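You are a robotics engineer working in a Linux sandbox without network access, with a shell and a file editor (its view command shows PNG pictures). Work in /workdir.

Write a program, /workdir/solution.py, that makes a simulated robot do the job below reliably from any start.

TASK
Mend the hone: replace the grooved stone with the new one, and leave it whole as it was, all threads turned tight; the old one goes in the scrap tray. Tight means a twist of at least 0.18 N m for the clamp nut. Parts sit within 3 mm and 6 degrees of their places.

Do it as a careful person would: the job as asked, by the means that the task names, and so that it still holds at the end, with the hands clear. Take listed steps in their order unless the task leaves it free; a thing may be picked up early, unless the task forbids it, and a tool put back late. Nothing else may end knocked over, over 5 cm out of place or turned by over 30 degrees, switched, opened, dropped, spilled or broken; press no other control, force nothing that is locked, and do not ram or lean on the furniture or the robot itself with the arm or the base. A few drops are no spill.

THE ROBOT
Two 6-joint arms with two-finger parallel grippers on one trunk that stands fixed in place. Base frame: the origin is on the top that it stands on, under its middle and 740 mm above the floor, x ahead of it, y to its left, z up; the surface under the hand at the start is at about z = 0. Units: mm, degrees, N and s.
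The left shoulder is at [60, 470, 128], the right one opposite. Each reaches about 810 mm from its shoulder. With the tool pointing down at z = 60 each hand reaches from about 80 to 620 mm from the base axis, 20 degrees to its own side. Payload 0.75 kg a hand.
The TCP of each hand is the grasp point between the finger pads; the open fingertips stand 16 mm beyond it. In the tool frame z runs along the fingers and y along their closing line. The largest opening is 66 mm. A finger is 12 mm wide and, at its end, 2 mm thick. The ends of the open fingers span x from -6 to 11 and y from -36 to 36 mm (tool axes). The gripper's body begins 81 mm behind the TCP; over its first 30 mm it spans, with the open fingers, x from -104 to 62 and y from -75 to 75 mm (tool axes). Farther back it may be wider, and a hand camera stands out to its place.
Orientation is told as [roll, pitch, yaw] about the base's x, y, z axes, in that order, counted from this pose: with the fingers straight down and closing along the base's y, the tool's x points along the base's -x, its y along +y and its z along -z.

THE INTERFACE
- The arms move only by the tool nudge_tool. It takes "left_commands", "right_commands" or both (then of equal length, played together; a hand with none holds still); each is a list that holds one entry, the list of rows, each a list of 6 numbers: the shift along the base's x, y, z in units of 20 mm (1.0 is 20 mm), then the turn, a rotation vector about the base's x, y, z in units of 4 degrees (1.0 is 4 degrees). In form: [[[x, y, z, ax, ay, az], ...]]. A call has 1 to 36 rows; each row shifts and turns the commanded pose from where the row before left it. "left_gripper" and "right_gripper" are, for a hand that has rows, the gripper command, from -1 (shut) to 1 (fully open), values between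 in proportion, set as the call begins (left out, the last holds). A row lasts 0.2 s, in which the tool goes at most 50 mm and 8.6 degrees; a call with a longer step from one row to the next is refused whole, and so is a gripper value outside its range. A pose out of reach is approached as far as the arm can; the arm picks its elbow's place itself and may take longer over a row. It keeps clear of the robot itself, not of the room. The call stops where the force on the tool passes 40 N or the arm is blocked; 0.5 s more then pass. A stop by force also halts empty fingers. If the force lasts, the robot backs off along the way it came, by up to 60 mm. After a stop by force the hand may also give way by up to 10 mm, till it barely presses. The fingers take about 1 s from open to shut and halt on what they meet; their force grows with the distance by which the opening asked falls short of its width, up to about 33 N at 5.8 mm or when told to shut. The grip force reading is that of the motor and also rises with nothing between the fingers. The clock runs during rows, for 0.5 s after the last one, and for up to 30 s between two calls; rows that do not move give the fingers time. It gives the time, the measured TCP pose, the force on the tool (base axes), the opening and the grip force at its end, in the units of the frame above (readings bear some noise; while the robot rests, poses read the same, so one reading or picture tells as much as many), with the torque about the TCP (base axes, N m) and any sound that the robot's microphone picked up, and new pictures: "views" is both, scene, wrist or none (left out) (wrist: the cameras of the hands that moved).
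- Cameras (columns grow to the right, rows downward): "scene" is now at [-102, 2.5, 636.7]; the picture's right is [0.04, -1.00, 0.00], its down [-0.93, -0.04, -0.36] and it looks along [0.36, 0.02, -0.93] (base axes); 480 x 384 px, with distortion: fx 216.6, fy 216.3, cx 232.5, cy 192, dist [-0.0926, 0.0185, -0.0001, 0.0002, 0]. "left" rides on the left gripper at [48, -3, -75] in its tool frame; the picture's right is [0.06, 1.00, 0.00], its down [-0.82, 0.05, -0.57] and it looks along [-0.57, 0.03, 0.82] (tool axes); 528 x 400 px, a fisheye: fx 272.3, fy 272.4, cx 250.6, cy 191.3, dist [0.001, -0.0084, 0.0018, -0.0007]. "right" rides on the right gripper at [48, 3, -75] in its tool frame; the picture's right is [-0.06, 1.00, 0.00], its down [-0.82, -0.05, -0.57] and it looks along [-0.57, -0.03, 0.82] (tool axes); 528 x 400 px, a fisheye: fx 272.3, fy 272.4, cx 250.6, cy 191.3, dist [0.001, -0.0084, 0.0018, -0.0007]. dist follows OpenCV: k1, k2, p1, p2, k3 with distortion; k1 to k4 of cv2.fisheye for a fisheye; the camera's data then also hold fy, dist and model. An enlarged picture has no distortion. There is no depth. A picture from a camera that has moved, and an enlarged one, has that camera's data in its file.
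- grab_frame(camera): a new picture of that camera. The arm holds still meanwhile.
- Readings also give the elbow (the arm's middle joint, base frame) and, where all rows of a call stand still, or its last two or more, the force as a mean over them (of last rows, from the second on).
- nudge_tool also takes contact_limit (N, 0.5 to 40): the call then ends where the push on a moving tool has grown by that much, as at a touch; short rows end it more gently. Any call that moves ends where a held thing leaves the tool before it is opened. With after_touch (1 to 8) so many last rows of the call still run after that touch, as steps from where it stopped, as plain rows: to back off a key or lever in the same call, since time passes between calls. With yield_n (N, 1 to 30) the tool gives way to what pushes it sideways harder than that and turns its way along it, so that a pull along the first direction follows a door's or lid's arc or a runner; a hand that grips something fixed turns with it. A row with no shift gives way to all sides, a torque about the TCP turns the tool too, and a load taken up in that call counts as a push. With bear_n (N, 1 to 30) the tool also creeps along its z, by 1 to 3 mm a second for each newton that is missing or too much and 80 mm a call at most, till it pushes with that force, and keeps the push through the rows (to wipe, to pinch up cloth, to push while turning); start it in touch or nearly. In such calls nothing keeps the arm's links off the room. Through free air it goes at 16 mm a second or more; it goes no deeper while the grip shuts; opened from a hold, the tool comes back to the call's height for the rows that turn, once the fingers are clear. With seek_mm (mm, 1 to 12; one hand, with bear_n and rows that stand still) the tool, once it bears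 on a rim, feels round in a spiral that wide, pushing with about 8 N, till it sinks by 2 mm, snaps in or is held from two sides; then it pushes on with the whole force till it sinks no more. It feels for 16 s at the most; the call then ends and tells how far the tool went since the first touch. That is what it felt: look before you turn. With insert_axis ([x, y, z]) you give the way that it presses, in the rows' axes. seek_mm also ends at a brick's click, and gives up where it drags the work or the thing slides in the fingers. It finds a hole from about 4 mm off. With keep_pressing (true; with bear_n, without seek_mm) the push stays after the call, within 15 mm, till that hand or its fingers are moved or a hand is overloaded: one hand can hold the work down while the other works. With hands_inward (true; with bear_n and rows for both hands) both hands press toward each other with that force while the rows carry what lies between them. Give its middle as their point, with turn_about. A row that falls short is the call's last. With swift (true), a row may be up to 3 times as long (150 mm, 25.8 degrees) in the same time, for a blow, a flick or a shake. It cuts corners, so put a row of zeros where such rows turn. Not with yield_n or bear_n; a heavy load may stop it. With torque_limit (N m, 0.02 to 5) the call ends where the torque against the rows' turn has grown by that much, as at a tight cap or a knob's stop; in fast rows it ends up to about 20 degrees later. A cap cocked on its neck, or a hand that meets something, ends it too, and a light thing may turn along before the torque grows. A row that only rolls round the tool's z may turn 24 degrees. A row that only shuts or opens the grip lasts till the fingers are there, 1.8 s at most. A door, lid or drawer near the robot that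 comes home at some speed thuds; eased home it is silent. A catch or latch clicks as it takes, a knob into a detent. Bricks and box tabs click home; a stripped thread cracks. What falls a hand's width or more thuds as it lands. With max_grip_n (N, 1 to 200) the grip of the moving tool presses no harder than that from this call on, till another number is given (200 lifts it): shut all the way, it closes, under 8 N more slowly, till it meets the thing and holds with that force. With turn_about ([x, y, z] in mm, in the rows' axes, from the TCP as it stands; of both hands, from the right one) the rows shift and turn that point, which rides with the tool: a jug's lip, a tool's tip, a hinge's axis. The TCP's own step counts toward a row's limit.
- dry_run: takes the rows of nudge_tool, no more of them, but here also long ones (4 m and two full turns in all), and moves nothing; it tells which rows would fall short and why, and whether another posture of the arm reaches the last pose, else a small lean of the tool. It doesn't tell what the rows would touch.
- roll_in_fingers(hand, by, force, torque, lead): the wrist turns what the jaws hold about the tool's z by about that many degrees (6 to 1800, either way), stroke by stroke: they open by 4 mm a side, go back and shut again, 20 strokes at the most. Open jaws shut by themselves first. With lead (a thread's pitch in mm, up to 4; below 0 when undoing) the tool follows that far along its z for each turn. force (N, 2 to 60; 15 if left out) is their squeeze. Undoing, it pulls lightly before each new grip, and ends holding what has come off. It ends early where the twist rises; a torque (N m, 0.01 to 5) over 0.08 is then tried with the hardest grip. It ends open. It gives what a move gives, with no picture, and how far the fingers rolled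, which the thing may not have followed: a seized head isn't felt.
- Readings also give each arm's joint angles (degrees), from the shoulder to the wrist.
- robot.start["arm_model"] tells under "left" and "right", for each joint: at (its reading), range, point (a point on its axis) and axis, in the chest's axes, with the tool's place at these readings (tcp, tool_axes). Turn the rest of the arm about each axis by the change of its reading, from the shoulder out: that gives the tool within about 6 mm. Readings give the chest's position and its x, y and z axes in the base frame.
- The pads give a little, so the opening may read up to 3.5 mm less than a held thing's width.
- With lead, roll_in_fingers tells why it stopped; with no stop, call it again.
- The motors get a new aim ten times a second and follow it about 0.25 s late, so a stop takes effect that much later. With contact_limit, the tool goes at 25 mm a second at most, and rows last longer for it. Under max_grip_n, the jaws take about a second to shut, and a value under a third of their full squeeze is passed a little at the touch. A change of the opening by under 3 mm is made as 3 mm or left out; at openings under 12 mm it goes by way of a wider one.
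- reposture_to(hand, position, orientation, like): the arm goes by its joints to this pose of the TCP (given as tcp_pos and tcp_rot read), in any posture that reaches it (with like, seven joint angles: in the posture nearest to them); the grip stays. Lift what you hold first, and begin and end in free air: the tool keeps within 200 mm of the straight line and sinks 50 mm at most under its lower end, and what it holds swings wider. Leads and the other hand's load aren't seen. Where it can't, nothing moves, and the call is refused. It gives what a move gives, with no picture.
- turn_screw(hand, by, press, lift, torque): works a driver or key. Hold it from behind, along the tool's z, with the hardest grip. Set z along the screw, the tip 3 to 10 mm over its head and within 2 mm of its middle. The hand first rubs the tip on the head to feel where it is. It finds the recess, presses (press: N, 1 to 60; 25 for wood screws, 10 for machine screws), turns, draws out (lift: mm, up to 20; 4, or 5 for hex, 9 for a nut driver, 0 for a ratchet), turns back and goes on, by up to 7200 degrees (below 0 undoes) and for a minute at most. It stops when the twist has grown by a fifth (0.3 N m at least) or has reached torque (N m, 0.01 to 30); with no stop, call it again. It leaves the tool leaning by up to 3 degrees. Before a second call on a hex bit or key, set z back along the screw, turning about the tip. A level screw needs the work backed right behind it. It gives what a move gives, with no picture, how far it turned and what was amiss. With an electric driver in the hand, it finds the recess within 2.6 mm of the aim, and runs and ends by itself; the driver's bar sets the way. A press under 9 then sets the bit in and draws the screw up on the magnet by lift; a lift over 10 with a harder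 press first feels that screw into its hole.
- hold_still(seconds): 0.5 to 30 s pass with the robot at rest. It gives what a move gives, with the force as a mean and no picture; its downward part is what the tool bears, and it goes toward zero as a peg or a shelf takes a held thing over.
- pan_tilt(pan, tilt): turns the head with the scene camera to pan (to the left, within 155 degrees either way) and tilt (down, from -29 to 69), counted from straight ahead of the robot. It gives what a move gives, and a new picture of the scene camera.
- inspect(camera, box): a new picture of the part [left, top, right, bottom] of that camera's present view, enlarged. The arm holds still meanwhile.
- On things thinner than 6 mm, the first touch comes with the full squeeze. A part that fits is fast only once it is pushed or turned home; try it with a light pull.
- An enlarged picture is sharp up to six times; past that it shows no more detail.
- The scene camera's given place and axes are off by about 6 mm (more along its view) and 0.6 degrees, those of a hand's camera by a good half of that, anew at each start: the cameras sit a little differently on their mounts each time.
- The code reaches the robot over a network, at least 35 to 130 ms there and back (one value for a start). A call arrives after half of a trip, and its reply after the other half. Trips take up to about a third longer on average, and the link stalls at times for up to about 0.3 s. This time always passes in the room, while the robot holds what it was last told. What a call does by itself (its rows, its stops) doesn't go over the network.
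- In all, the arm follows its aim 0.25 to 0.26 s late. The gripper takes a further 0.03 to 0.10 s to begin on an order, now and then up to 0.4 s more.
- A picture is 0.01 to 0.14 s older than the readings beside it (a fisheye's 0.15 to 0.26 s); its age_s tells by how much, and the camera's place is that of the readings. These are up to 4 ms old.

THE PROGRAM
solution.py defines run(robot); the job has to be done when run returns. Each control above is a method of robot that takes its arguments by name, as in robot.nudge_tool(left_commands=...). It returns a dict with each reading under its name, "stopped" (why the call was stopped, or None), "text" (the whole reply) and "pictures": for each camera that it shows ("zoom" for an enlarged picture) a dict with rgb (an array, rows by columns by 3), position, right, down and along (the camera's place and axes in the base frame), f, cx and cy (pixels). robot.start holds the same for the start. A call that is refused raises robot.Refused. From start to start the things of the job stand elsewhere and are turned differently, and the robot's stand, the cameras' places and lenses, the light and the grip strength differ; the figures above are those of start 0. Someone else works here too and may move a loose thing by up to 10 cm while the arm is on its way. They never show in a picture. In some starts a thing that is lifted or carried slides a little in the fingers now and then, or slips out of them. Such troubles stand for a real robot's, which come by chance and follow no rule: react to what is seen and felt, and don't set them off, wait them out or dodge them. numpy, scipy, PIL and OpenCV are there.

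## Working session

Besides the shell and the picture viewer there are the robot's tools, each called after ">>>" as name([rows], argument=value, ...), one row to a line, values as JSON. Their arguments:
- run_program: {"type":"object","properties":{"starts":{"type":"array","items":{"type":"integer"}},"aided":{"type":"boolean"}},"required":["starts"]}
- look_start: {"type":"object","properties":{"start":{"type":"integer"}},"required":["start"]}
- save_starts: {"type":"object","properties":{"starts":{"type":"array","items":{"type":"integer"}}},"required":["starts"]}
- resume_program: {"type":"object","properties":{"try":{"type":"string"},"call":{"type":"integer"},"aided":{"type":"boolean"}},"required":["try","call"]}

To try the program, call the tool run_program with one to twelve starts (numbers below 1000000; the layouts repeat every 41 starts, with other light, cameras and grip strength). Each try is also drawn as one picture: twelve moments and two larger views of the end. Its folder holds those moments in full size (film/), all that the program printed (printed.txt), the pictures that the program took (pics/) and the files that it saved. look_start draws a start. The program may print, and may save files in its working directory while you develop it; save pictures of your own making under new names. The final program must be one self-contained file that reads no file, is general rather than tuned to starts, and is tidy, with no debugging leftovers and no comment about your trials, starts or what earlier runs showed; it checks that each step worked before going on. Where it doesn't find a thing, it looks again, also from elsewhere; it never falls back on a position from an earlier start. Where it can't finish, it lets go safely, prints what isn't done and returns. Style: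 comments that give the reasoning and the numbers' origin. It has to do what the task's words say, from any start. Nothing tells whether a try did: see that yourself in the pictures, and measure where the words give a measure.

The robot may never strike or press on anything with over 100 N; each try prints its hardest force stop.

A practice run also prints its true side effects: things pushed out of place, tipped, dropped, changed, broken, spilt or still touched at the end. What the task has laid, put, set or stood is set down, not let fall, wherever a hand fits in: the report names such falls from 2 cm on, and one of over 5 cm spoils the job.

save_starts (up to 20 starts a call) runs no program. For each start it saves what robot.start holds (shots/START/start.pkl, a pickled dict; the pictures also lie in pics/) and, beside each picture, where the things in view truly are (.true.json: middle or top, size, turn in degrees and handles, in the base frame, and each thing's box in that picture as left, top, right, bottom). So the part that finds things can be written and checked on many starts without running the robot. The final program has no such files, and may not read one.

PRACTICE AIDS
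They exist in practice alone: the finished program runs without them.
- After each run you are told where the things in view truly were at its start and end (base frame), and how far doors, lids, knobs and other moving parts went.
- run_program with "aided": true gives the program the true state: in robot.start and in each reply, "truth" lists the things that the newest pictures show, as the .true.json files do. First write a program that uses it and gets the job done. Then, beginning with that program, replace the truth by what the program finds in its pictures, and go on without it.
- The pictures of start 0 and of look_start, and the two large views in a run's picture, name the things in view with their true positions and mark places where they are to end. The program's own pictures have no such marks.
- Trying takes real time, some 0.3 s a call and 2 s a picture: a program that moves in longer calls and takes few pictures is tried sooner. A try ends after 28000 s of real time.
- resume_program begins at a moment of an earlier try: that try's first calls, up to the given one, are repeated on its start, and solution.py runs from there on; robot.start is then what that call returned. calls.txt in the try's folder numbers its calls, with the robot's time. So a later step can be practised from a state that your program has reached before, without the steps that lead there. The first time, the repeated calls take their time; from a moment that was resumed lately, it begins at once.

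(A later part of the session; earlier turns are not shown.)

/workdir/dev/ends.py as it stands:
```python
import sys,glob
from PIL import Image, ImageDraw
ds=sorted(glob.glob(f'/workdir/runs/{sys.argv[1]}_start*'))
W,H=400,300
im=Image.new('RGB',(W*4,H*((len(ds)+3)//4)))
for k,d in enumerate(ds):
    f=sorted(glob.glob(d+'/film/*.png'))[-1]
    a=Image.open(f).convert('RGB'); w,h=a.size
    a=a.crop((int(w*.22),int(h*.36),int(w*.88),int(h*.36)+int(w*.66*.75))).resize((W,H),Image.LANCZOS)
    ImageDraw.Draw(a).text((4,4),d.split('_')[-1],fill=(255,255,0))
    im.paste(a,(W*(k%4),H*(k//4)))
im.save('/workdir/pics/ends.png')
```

View /workdir/pics/ends.png

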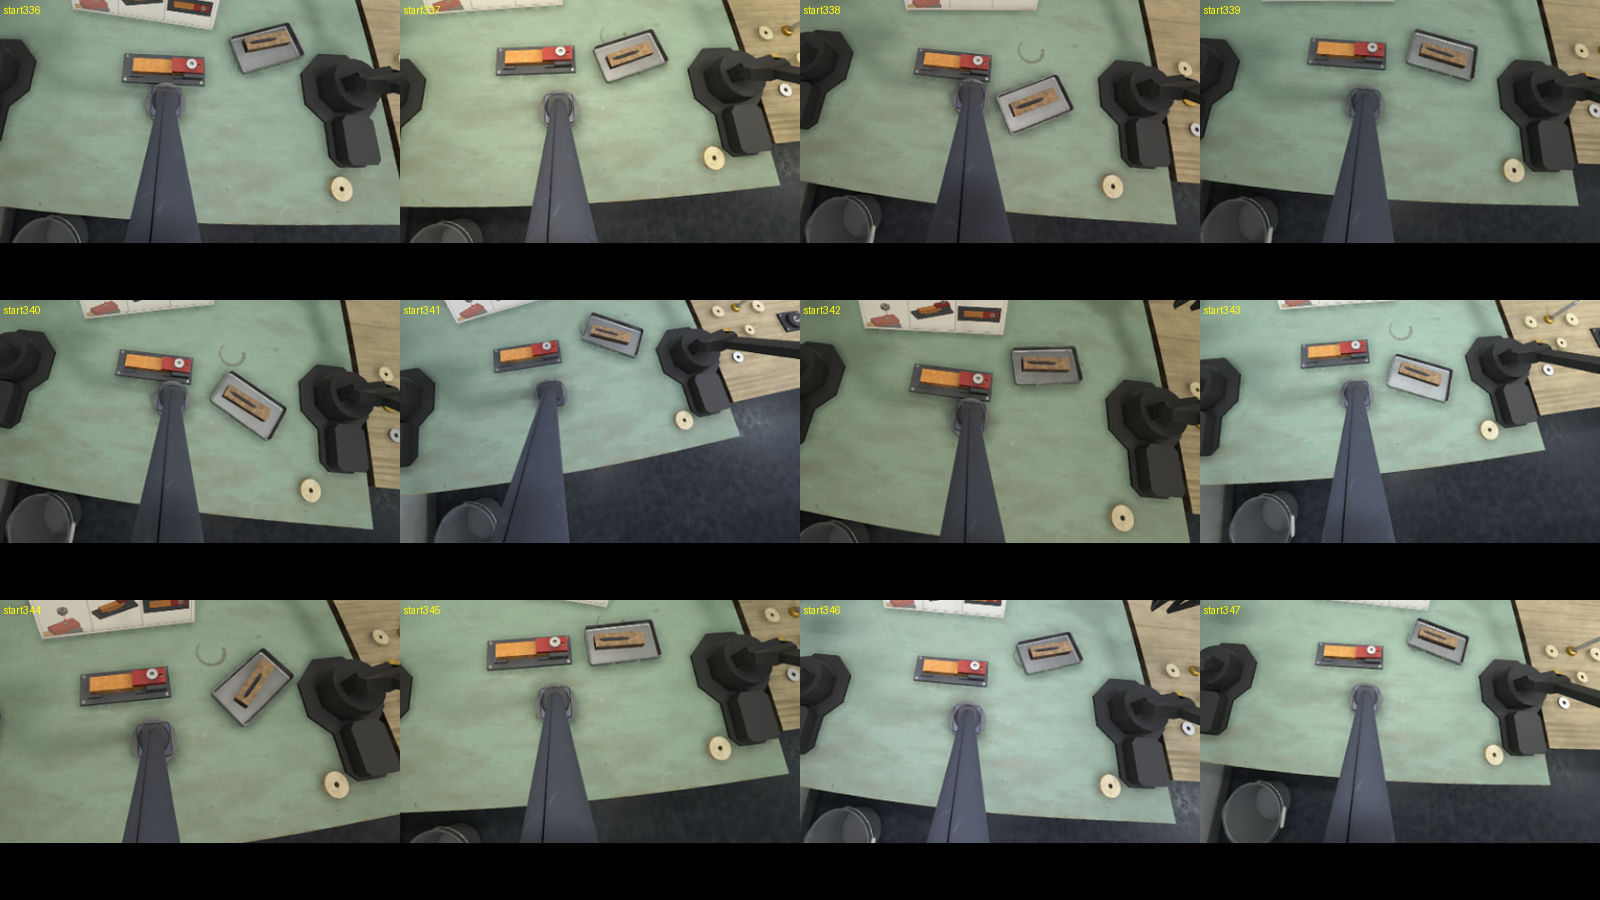

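>>> run_program(starts=[348,349,350,351,352,353,354,355,356,357,358,359], aided=false)

```text
start 348: the program ran to its end; ended at 947 s after 613 calls; force stops 0; side effects: none; picture: runs/057_start348/film.png
truly, at the start (base frame, mm): new stone middle [163.0, 260.0, 13.0], turned 161.0 degrees; stone clamp middle [145.0, -1.0, 45.0], turned -90.0 degrees; clamp nut middle [145.0, -9.0, 59.0], turned -90.0 degrees; grooved stone middle [145.0, 75.0, 25.0], turned -90.0 degrees; tray top [205.0, -232.0, 4.0], turned -115.0 degrees; honing leaflet middle [438.0, 52.0, 133.0], turned -84.0 degrees; scrap tray middle [205.0, -232.0, 13.0], turned -115.0 degrees
truly, at the end (base frame, mm): new stone middle [146.0, 74.0, 25.0], turned 90.0 degrees; stone clamp middle [145.0, 0.0, 45.0], turned -91.0 degrees; clamp nut middle [145.0, -9.0, 59.0], turned 120.0 degrees; grooved stone middle [204.0, -224.0, 17.0], turned -116.0 degrees; tray top [205.0, -232.0, 4.0], turned -115.0 degrees; scrap tray middle [205.0, -232.0, 13.0], turned -115.0 degrees; middling rawhide disc middle [205.0, -650.0, 7.0], turned -90.0 degrees; wide brass plate middle [115.0, -650.0, 4.0], turned -90.0 degrees; steel spacer middle [25.0, -650.0, 4.0], turned -90.0 degrees; smallest rawhide disc middle [115.0, -740.0, 7.0], turned -90.0 degrees
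Trying to lay the new stone in: the left arm was stopped (stopped in row 7 (left hand): the held thing left the tool; the commanded pose is now the measured one).
Trying to lay the new stone in: the left arm was stopped (stopped in row 16 (left hand): the held thing left the tool; the commanded pose is now the measured one).
Trying to lay the new stone in: the left arm was stopped (stopped in row 12 (left hand): the held thing left the tool; the commanded pose is now the measured one).
Trying to screw the nut on: the right arm was stopped (stopped in row 8 (right hand): the held thing left the tool; the commanded pose is now the measured one).
Trying to screw the nut on: the right arm was stopped (stopped in row 5 (right hand): the held thing left the tool; the commanded pose is now the measured one).
The nut bore a twist of 0.36 N m, as read.
The hone is mended.

start 349: the program ran to its end; ended at 702 s after 431 calls; force stops 0; side effects: none; picture: runs/057_start349/film.png
truly, at the start (base frame, mm): new stone middle [215.0, 270.0, 13.0], turned -85.0 degrees; stone clamp middle [145.0, -1.0, 45.0], turned -90.0 degrees; clamp nut middle [145.0, -9.0, 59.0], turned -90.0 degrees; grooved stone middle [145.0, 75.0, 25.0], turned -90.0 degrees; tray top [98.0, -166.0, 4.0], turned -87.0 degrees; honing leaflet middle [401.0, 100.0, 133.0], turned -80.0 degrees; scrap tray middle [98.0, -166.0, 13.0], turned -87.0 degrees
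truly, at the end (base frame, mm): new stone middle [146.0, 74.0, 25.0], turned -90.0 degrees; stone clamp middle [146.0, -1.0, 45.0], turned -91.0 degrees; clamp nut middle [145.0, -9.0, 59.0], turned 134.0 degrees; grooved stone middle [101.0, -172.0, 17.0], turned -92.0 degrees; tray top [98.0, -166.0, 4.0], turned -87.0 degrees; middling rawhide disc middle [205.0, -650.0, 7.0], turned -90.0 degrees; wide brass plate middle [115.0, -650.0, 4.0], turned -90.0 degrees; scrap tray middle [98.0, -166.0, 13.0], turned -87.0 degrees; honing leaflet middle [401.0, 100.0, 133.0], turned -80.0 degrees; steel spacer middle [25.0, -650.0, 4.0], turned -90.0 degrees; smallest rawhide disc middle [115.0, -740.0, 7.0], turned -90.0 degrees
Trying to scrap the grooved stone: the right arm was stopped (stopped in row 14 (right hand): the held thing left the tool; the commanded pose is now the measured one).
Trying to lay the new stone in: the left arm was stopped (stopped in row 7 (left hand): the held thing left the tool; the commanded pose is now the measured one).
The nut bore a twist of 0.33 N m, as read.
The hone is mended.

start 350: the program ran to its end; ended at 700 s after 438 calls; force stops 0; side effects: none; picture: runs/057_start350/film.png
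truly, at the start (base frame, mm): new stone middle [246.0, 416.0, 13.0], turned 3.0 degrees; stone clamp middle [145.0, -1.0, 45.0], turned -90.0 degrees; clamp nut middle [145.0, -9.0, 59.0], turned -90.0 degrees; grooved stone middle [145.0, 75.0, 25.0], turned -90.0 degrees; tray top [192.0, -216.0, 4.0], turned -57.0 degrees; honing leaflet middle [458.0, 167.0, 133.0], turned -90.0 degrees; scrap tray middle [192.0, -216.0, 13.0], turned -57.0 degrees
truly, at the end (base frame, mm): new stone middle [146.0, 74.0, 25.0], turned -90.0 degrees; stone clamp middle [145.0, 0.0, 45.0], turned -90.0 degrees; clamp nut middle [145.0, -9.0, 59.0], turned 98.0 degrees; grooved stone middle [197.0, -217.0, 17.0], turned -51.0 degrees; tray top [193.0, -216.0, 4.0], turned -57.0 degrees; middling rawhide disc middle [205.0, -650.0, 7.0], turned -90.0 degrees; scrap tray middle [193.0, -216.0, 13.0], turned -57.0 degrees; wide brass plate middle [115.0, -650.0, 4.0], turned -90.0 degrees; honing leaflet middle [458.0, 167.0, 133.0], turned -90.0 degrees; steel spacer middle [25.0, -650.0, 4.0], turned -90.0 degrees; smallest rawhide disc middle [115.0, -740.0, 7.0], turned -90.0 degrees
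The nut bore a twist of 0.34 N m, as read.
The hone is mended.

start 351: the program ran to its end; ended at 748 s after 433 calls; force stops 0; side effects: none; picture: runs/057_start351/film.png
truly, at the start (base frame, mm): new stone middle [164.0, 267.0, 13.0], turned -145.0 degrees; stone clamp middle [145.0, -1.0, 45.0], turned -90.0 degrees; clamp nut middle [145.0, -9.0, 59.0], turned -90.0 degrees; grooved stone middle [145.0, 75.0, 25.0], turned -90.0 degrees; tray top [88.0, -245.0, 4.0], turned -120.0 degrees; honing leaflet middle [345.0, -57.0, 133.0], turned -87.0 degrees; scrap tray middle [88.0, -245.0, 13.0], turned -120.0 degrees
truly, at the end (base frame, mm): new stone middle [146.0, 75.0, 25.0], turned -90.0 degrees; stone clamp middle [145.0, 0.0, 45.0], turned -91.0 degrees; clamp nut middle [145.0, -9.0, 59.0], turned 42.0 degrees; grooved stone middle [91.0, -246.0, 17.0], turned -120.0 degrees; tray top [88.0, -245.0, 4.0], turned -120.0 degrees; middling rawhide disc middle [205.0, -650.0, 7.0], turned -90.0 degrees; scrap tray middle [88.0, -245.0, 13.0], turned -120.0 degrees; wide brass plate middle [115.0, -650.0, 4.0], turned -90.0 degrees; steel spacer middle [25.0, -650.0, 4.0], turned -90.0 degrees; honing leaflet middle [345.0, -57.0, 133.0], turned -87.0 degrees; smallest rawhide disc middle [115.0, -740.0, 7.0], turned -90.0 degrees
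Trying to take the nut off: the right arm was stopped (stopped in row 9 (right hand): the held thing left the tool; the commanded pose is now the measured one).
Trying to take the clamp off: the right arm was stopped (stopped in row 11 (right hand): the held thing left the tool; the commanded pose is now the measured one).
Trying to take the clamp off: the right arm was stopped (stopped in row 9 (right hand): the held thing left the tool; the commanded pose is now the measured one).
The nut bore a twist of 0.34 N m, as read.
The hone is mended.

start 352: the program ran to its end; ended at 634 s after 385 calls; force stops 0; side effects: none; picture: runs/057_start352/film.png
truly, at the start (base frame, mm): new stone middle [293.0, 338.0, 13.0], turned 173.0 degrees; stone clamp middle [145.0, -1.0, 45.0], turned -90.0 degrees; clamp nut middle [145.0, -9.0, 59.0], turned -90.0 degrees; grooved stone middle [145.0, 75.0, 25.0], turned -90.0 degrees; tray top [139.0, -203.0, 4.0], turned -72.0 degrees; honing leaflet middle [374.0, 38.0, 133.0], turned -86.0 degrees; scrap tray middle [139.0, -203.0, 13.0], turned -72.0 degrees
truly, at the end (base frame, mm): new stone middle [146.0, 76.0, 25.0], turned 90.0 degrees; stone clamp middle [145.0, 0.0, 45.0], turned -91.0 degrees; clamp nut middle [145.0, -9.0, 59.0], turned -146.0 degrees; grooved stone middle [138.0, -202.0, 17.0], turned -75.0 degrees; tray top [139.0, -203.0, 4.0], turned -72.0 degrees; middling rawhide disc middle [205.0, -650.0, 7.0], turned -90.0 degrees; wide brass plate middle [115.0, -650.0, 4.0], turned -90.0 degrees; scrap tray middle [139.0, -203.0, 13.0], turned -72.0 degrees; steel spacer middle [25.0, -650.0, 4.0], turned -90.0 degrees; smallest rawhide disc middle [115.0, -740.0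, 7.0], turned -90.0 degrees; honing leaflet middle [374.0, 38.0, 133.0], turned -86.0 degrees
The nut bore a twist of 0.37 N m, as read.
The hone is mended.

start 353: the program ran to its end; ended at 851 s after 563 calls; force stops 0; side effects: none; picture: runs/057_start353/film.png
truly, at the start (base frame, mm): new stone middle [199.0, 336.0, 13.0], turned 149.0 degrees; stone clamp middle [95.0, -1.0, 45.0], turned -90.0 degrees; clamp nut middle [95.0, -9.0, 59.0], turned -90.0 degrees; grooved stone middle [95.0, 75.0, 25.0], turned -90.0 degrees; tray top [111.0, -214.0, 4.0], turned -83.0 degrees; honing leaflet middle [405.0, 160.0, 133.0], turned -90.0 degrees; scrap tray middle [111.0, -214.0, 13.0], turned -83.0 degrees
truly, at the end (base frame, mm): new stone middle [96.0, 76.0, 25.0], turned 90.0 degrees; stone clamp middle [95.0, -1.0, 45.0], turned -91.0 degrees; clamp nut middle [95.0, -9.0, 59.0], turned 33.0 degrees; grooved stone middle [113.0, -213.0, 17.0], turned -83.0 degrees; tray top [111.0, -214.0, 4.0], turned -83.0 degrees; middling rawhide disc middle [155.0, -650.0, 7.0], turned -90.0 degrees; honing leaflet middle [405.0, 160.0, 133.0], turned -90.0 degrees; scrap tray middle [111.0, -214.0, 13.0], turned -83.0 degrees; wide brass plate middle [65.0, -650.0, 4.0], turned -90.0 degrees; steel spacer middle [-25.0, -650.0, 4.0], turned -90.0 degrees; smallest rawhide disc middle [65.0, -740.0, 7.0], turned -90.0 degrees
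The nut bore a twist of 0.35 N m, as read.
The hone is mended.

start 354: the program ran to its end; ended at 636 s after 386 calls; force stops 0; side effects: none; picture: runs/057_start354/film.png
truly, at the start (base frame, mm): new stone middle [197.0, 304.0, 13.0], turned 117.0 degrees; stone clamp middle [145.0, -1.0, 45.0], turned -90.0 degrees; clamp nut middle [145.0, -9.0, 59.0], turned -90.0 degrees; grooved stone middle [145.0, 75.0, 25.0], turned -90.0 degrees; tray top [160.0, -216.0, 4.0], turned -79.0 degrees; honing leaflet middle [405.0, 155.0, 133.0], turned -100.0 degrees; scrap tray middle [160.0, -216.0, 13.0], turned -79.0 degrees
truly, at the end (base frame, mm): new stone middle [146.0, 74.0, 25.0], turned 90.0 degrees; stone clamp middle [145.0, -1.0, 45.0], turned -90.0 degrees; clamp nut middle [145.0, -9.0, 59.0], turned 135.0 degrees; grooved stone middle [175.0, -217.0, 17.0], turned -77.0 degrees; tray top [160.0, -216.0, 4.0], turned -79.0 degrees; middling rawhide disc middle [205.0, -650.0, 7.0], turned -90.0 degrees; scrap tray middle [160.0, -216.0, 13.0], turned -79.0 degrees; honing leaflet middle [405.0, 155.0, 133.0], turned -100.0 degrees; wide brass plate middle [115.0, -650.0, 4.0], turned -90.0 degrees; steel spacer middle [25.0, -650.0, 4.0], turned -90.0 degrees; smallest rawhide disc middle [115.0, -740.0, 7.0], turned -90.0 degrees
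The nut bore a twist of 0.35 N m, as read.
The hone is mended.

start 355: the program ran to its end; ended at 795 s after 498 calls; force stops 0; side effects: none; picture: runs/057_start355/film.png
truly, at the start (base frame, mm): new stone middle [147.0, -336.0, 13.0], turned -31.0 degrees; stone clamp middle [105.0, 51.0, 45.0], turned 90.0 degrees; clamp nut middle [105.0, 59.0, 59.0], turned 90.0 degrees; grooved stone middle [105.0, -25.0, 25.0], turned 90.0 degrees; tray top [60.0, 236.0, 4.0], turned 57.0 degrees; scrap tray middle [60.0, 236.0, 13.0], turned 57.0 degrees; largest rawhide disc middle [385.0, 430.0, 7.0], turned 101.0 degrees
truly, at the end (base frame, mm): new stone middle [104.0, -24.0, 25.0], turned -90.0 degrees; stone clamp middle [105.0, 50.0, 45.0], turned 89.0 degrees; clamp nut middle [105.0, 59.0, 59.0], turned 60.0 degrees; grooved stone middle [62.0, 233.0, 17.0], turned 55.0 degrees; tray top [60.0, 236.0, 4.0], turned 57.0 degrees; largest rawhide disc middle [385.0, 430.0, 7.0], turned 101.0 degrees; scrap tray middle [60.0, 236.0, 13.0], turned 57.0 degrees; steel spacer middle [225.0, 700.0, 4.0], turned 90.0 degrees; wide brass plate middle [135.0, 700.0, 4.0], turned 90.0 degrees; middling rawhide disc middle [45.0, 700.0, 7.0], turned 90.0 degrees
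The nut bore a twist of 0.29 N m, as read.
The hone is mended.

start 356: the program ran to its end; ended at 672 s after 411 calls; force stops 0; side effects: none; picture: runs/057_start356/film.png
truly, at the start (base frame, mm): new stone middle [179.0, 250.0, 13.0], turned -105.0 degrees; stone clamp middle [145.0, -1.0, 45.0], turned -90.0 degrees; clamp nut middle [145.0, -9.0, 59.0], turned -90.0 degrees; grooved stone middle [145.0, 75.0, 25.0], turned -90.0 degrees; tray top [199.0, -231.0, 4.0], turned -100.0 degrees; honing leaflet middle [435.0, 92.0, 133.0], turned -91.0 degrees; scrap tray middle [199.0, -231.0, 13.0], turned -100.0 degrees
truly, at the end (base frame, mm): new stone middle [146.0, 74.0, 25.0], turned -90.0 degrees; stone clamp middle [146.0, -1.0, 45.0], turned -90.0 degrees; clamp nut middle [145.0, -9.0, 59.0], turned 125.0 degrees; grooved stone middle [207.0, -225.0, 17.0], turned -107.0 degrees; tray top [199.0, -231.0, 4.0], turned -100.0 degrees; scrap tray middle [199.0, -231.0, 13.0], turned -100.0 degrees; middling rawhide disc middle [205.0, -650.0, 7.0], turned -90.0 degrees; wide brass plate middle [115.0, -650.0, 4.0], turned -90.0 degrees; steel spacer middle [25.0, -650.0, 4.0], turned -90.0 degrees; honing leaflet middle [435.0, 92.0, 133.0], turned -91.0 degrees; smallest rawhide disc middle [115.0, -740.0, 7.0], turned -90.0 degrees
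The nut bore a twist of 0.33 N m, as read.
The hone is mended.

start 357: the program ran to its end; ended at 654 s after 422 calls; force stops 0; side effects: none; picture: runs/057_start357/film.png
truly, at the start (base frame, mm): new stone middle [221.0, 273.0, 13.0], turned 180.0 degrees; stone clamp middle [145.0, -1.0, 45.0], turned -90.0 degrees; clamp nut middle [145.0, -9.0, 59.0], turned -90.0 degrees; grooved stone middle [145.0, 75.0, 25.0], turned -90.0 degrees; tray top [56.0, -171.0, 4.0], turned -101.0 degrees; honing leaflet middle [316.0, -65.0, 133.0], turned -86.0 degrees; scrap tray middle [56.0, -171.0, 13.0], turned -101.0 degrees
truly, at the end (base frame, mm): new stone middle [146.0, 75.0, 25.0], turned 90.0 degrees; stone clamp middle [145.0, -1.0, 45.0], turned -91.0 degrees; clamp nut middle [145.0, -9.0, 59.0], turned -152.0 degrees; grooved stone middle [67.0, -163.0, 17.0], turned -107.0 degrees; tray top [56.0, -171.0, 4.0], turned -101.0 degrees; middling rawhide disc middle [205.0, -650.0, 7.0], turned -90.0 degrees; wide brass plate middle [115.0, -650.0, 4.0], turned -90.0 degrees; steel spacer middle [25.0, -650.0, 4.0], turned -90.0 degrees; honing leaflet middle [316.0, -65.0, 133.0], turned -86.0 degrees; scrap tray middle [56.0, -171.0, 13.0], turned -101.0 degrees; smallest rawhide disc middle [115.0, -740.0, 7.0], turned -90.0 degrees
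The nut bore a twist of 0.36 N m, as read.
The hone is mended.

start 358: the program ran to its end; ended at 795 s after 476 calls; force stops 0; side effects: none; picture: runs/057_start358/film.png
truly, at the start (base frame, mm): new stone middle [104.0, 288.0, 13.0], turned 32.0 degrees; stone clamp middle [145.0, -1.0, 45.0], turned -90.0 degrees; clamp nut middle [145.0, -9.0, 59.0], turned -90.0 degrees; grooved stone middle [145.0, 75.0, 25.0], turned -90.0 degrees; tray top [114.0, -231.0, 4.0], turned -68.0 degrees; honing leaflet middle [426.0, 6.0, 133.0], turned -80.0 degrees; scrap tray middle [114.0, -231.0, 13.0], turned -68.0 degrees
truly, at the end (base frame, mm): new stone middle [146.0, 75.0, 25.0], turned 90.0 degrees; stone clamp middle [145.0, 0.0, 45.0], turned -90.0 degrees; clamp nut middle [145.0, -9.0, 59.0], turned 15.0 degrees; grooved stone middle [117.0, -228.0, 17.0], turned -67.0 degrees; tray top [114.0, -231.0, 4.0], turned -68.0 degrees; middling rawhide disc middle [205.0, -650.0, 7.0], turned -90.0 degrees; scrap tray middle [114.0, -231.0, 13.0], turned -68.0 degrees; wide brass plate middle [115.0, -650.0, 4.0], turned -90.0 degrees; steel spacer middle [25.0, -650.0, 4.0], turned -90.0 degrees; smallest rawhide disc middle [115.0, -740.0, 7.0], turned -90.0 degrees
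Trying to screw the nut on: the right arm was stopped (stopped in row 9 (right hand): the held thing left the tool; the commanded pose is now the measured one).
The nut bore a twist of 0.37 N m, as read.
The hone is mended.

start 359: the program ran to its end; ended at 621 s after 374 calls; force stops 0; side effects: none; picture: runs/057_start359/film.png
truly, at the start (base frame, mm): new stone middle [31.0, 166.0, 13.0], turned -137.0 degrees; stone clamp middle [145.0, -1.0, 45.0], turned -90.0 degrees; clamp nut middle [145.0, -9.0, 59.0], turned -90.0 degrees; grooved stone middle [145.0, 75.0, 25.0], turned -90.0 degrees; tray top [138.0, -185.0, 4.0], turned -102.0 degrees; honing leaflet middle [376.0, -1.0, 133.0], turned -93.0 degrees; scrap tray middle [138.0, -185.0, 13.0], turned -102.0 degrees
truly, at the end (base frame, mm): new stone middle [145.0, 75.0, 25.0], turned -90.0 degrees; stone clamp middle [144.0, -1.0, 45.0], turned -87.0 degrees; clamp nut middle [145.0, -9.0, 59.0], turned -126.0 degrees; grooved stone middle [139.0, -183.0, 17.0], turned -105.0 degrees; tray top [138.0, -185.0, 4.0], turned -102.0 degrees; middling rawhide disc middle [205.0, -650.0, 7.0], turned -90.0 degrees; wide brass plate middle [115.0, -650.0, 4.0], turned -90.0 degrees; scrap tray middle [138.0, -185.0, 13.0], turned -102.0 degrees; steel spacer middle [25.0, -650.0, 4.0], turned -90.0 degrees; smallest rawhide disc middle [115.0, -740.0, 7.0], turned -90.0 degrees
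The nut bore a twist of 0.36 N m, as read.
The hone is mended.
```

```bash
cd /workdir && cmp solution.py runs/057_start359/solution.py && cmp solution.py runs/056_start336/solution.py && echo "same file as run" ; python3 dev/ends.py 057
echo "tries with slips: $(grep -l 'held thing left' runs/05[67]_start*/printed.txt | wc -l), slips: $(cat runs/05[67]_start*/printed.txt | grep -c 'held thing left')"
echo "other troubles:"; grep -h '^Trying' runs/05[67]_start*/printed.txt | grep -v 'held thing left'
grep -h 'bore a twist' runs/05[67]_start*/printed.txt | awk '{print $7}' | sort -n | sed -n '1p;$p'
grep -c mended runs/05[67]_start*/printed.txt | cut -d: -f2 | sort | uniq -c
grep -nE "^import|^from|open\(|truth|pickle|\blog\(" solution.py
```

```text
same file as run
tries with slips: 6, slips: 14
other troubles:
0.29
0.39
     24 1
9:import cv2
10:import numpy as np
11:from scipy.spatial.transform import Rotation
261:        r, g, b = np.moveaxis(np.log(cv2.GaussianBlur(self.image, (0, 0), 0.8) + 8), 2, 0)
587:    plan = sample(cv2.GaussianBlur(np.log(view.image + 8), (0, 0), blur), pixels)
```

View /workdir/pics/ends.png

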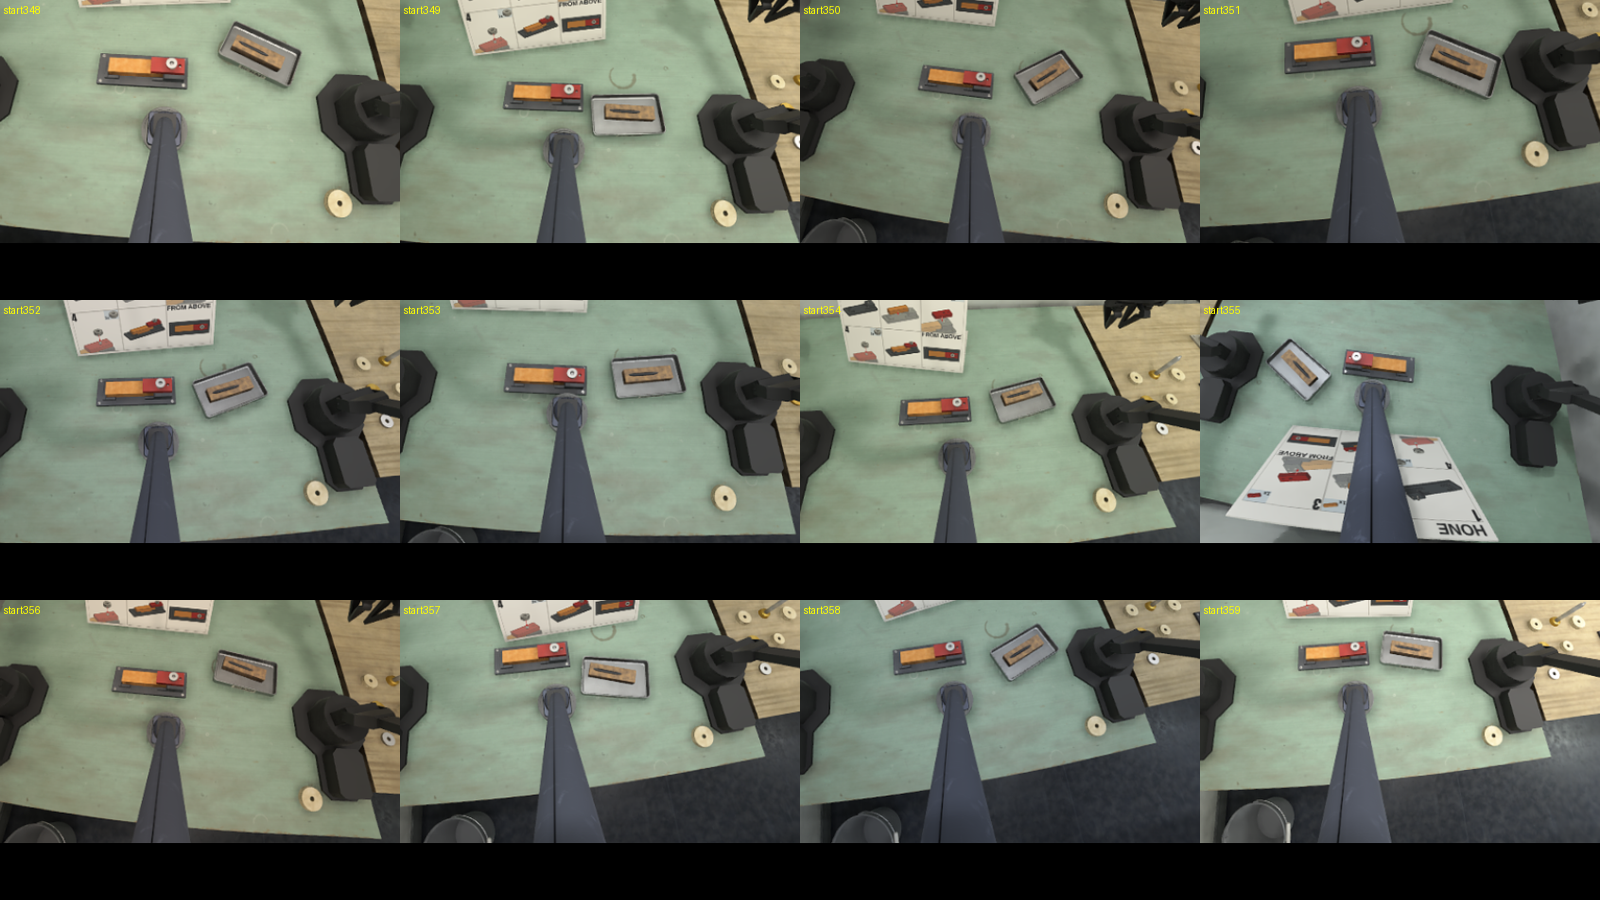

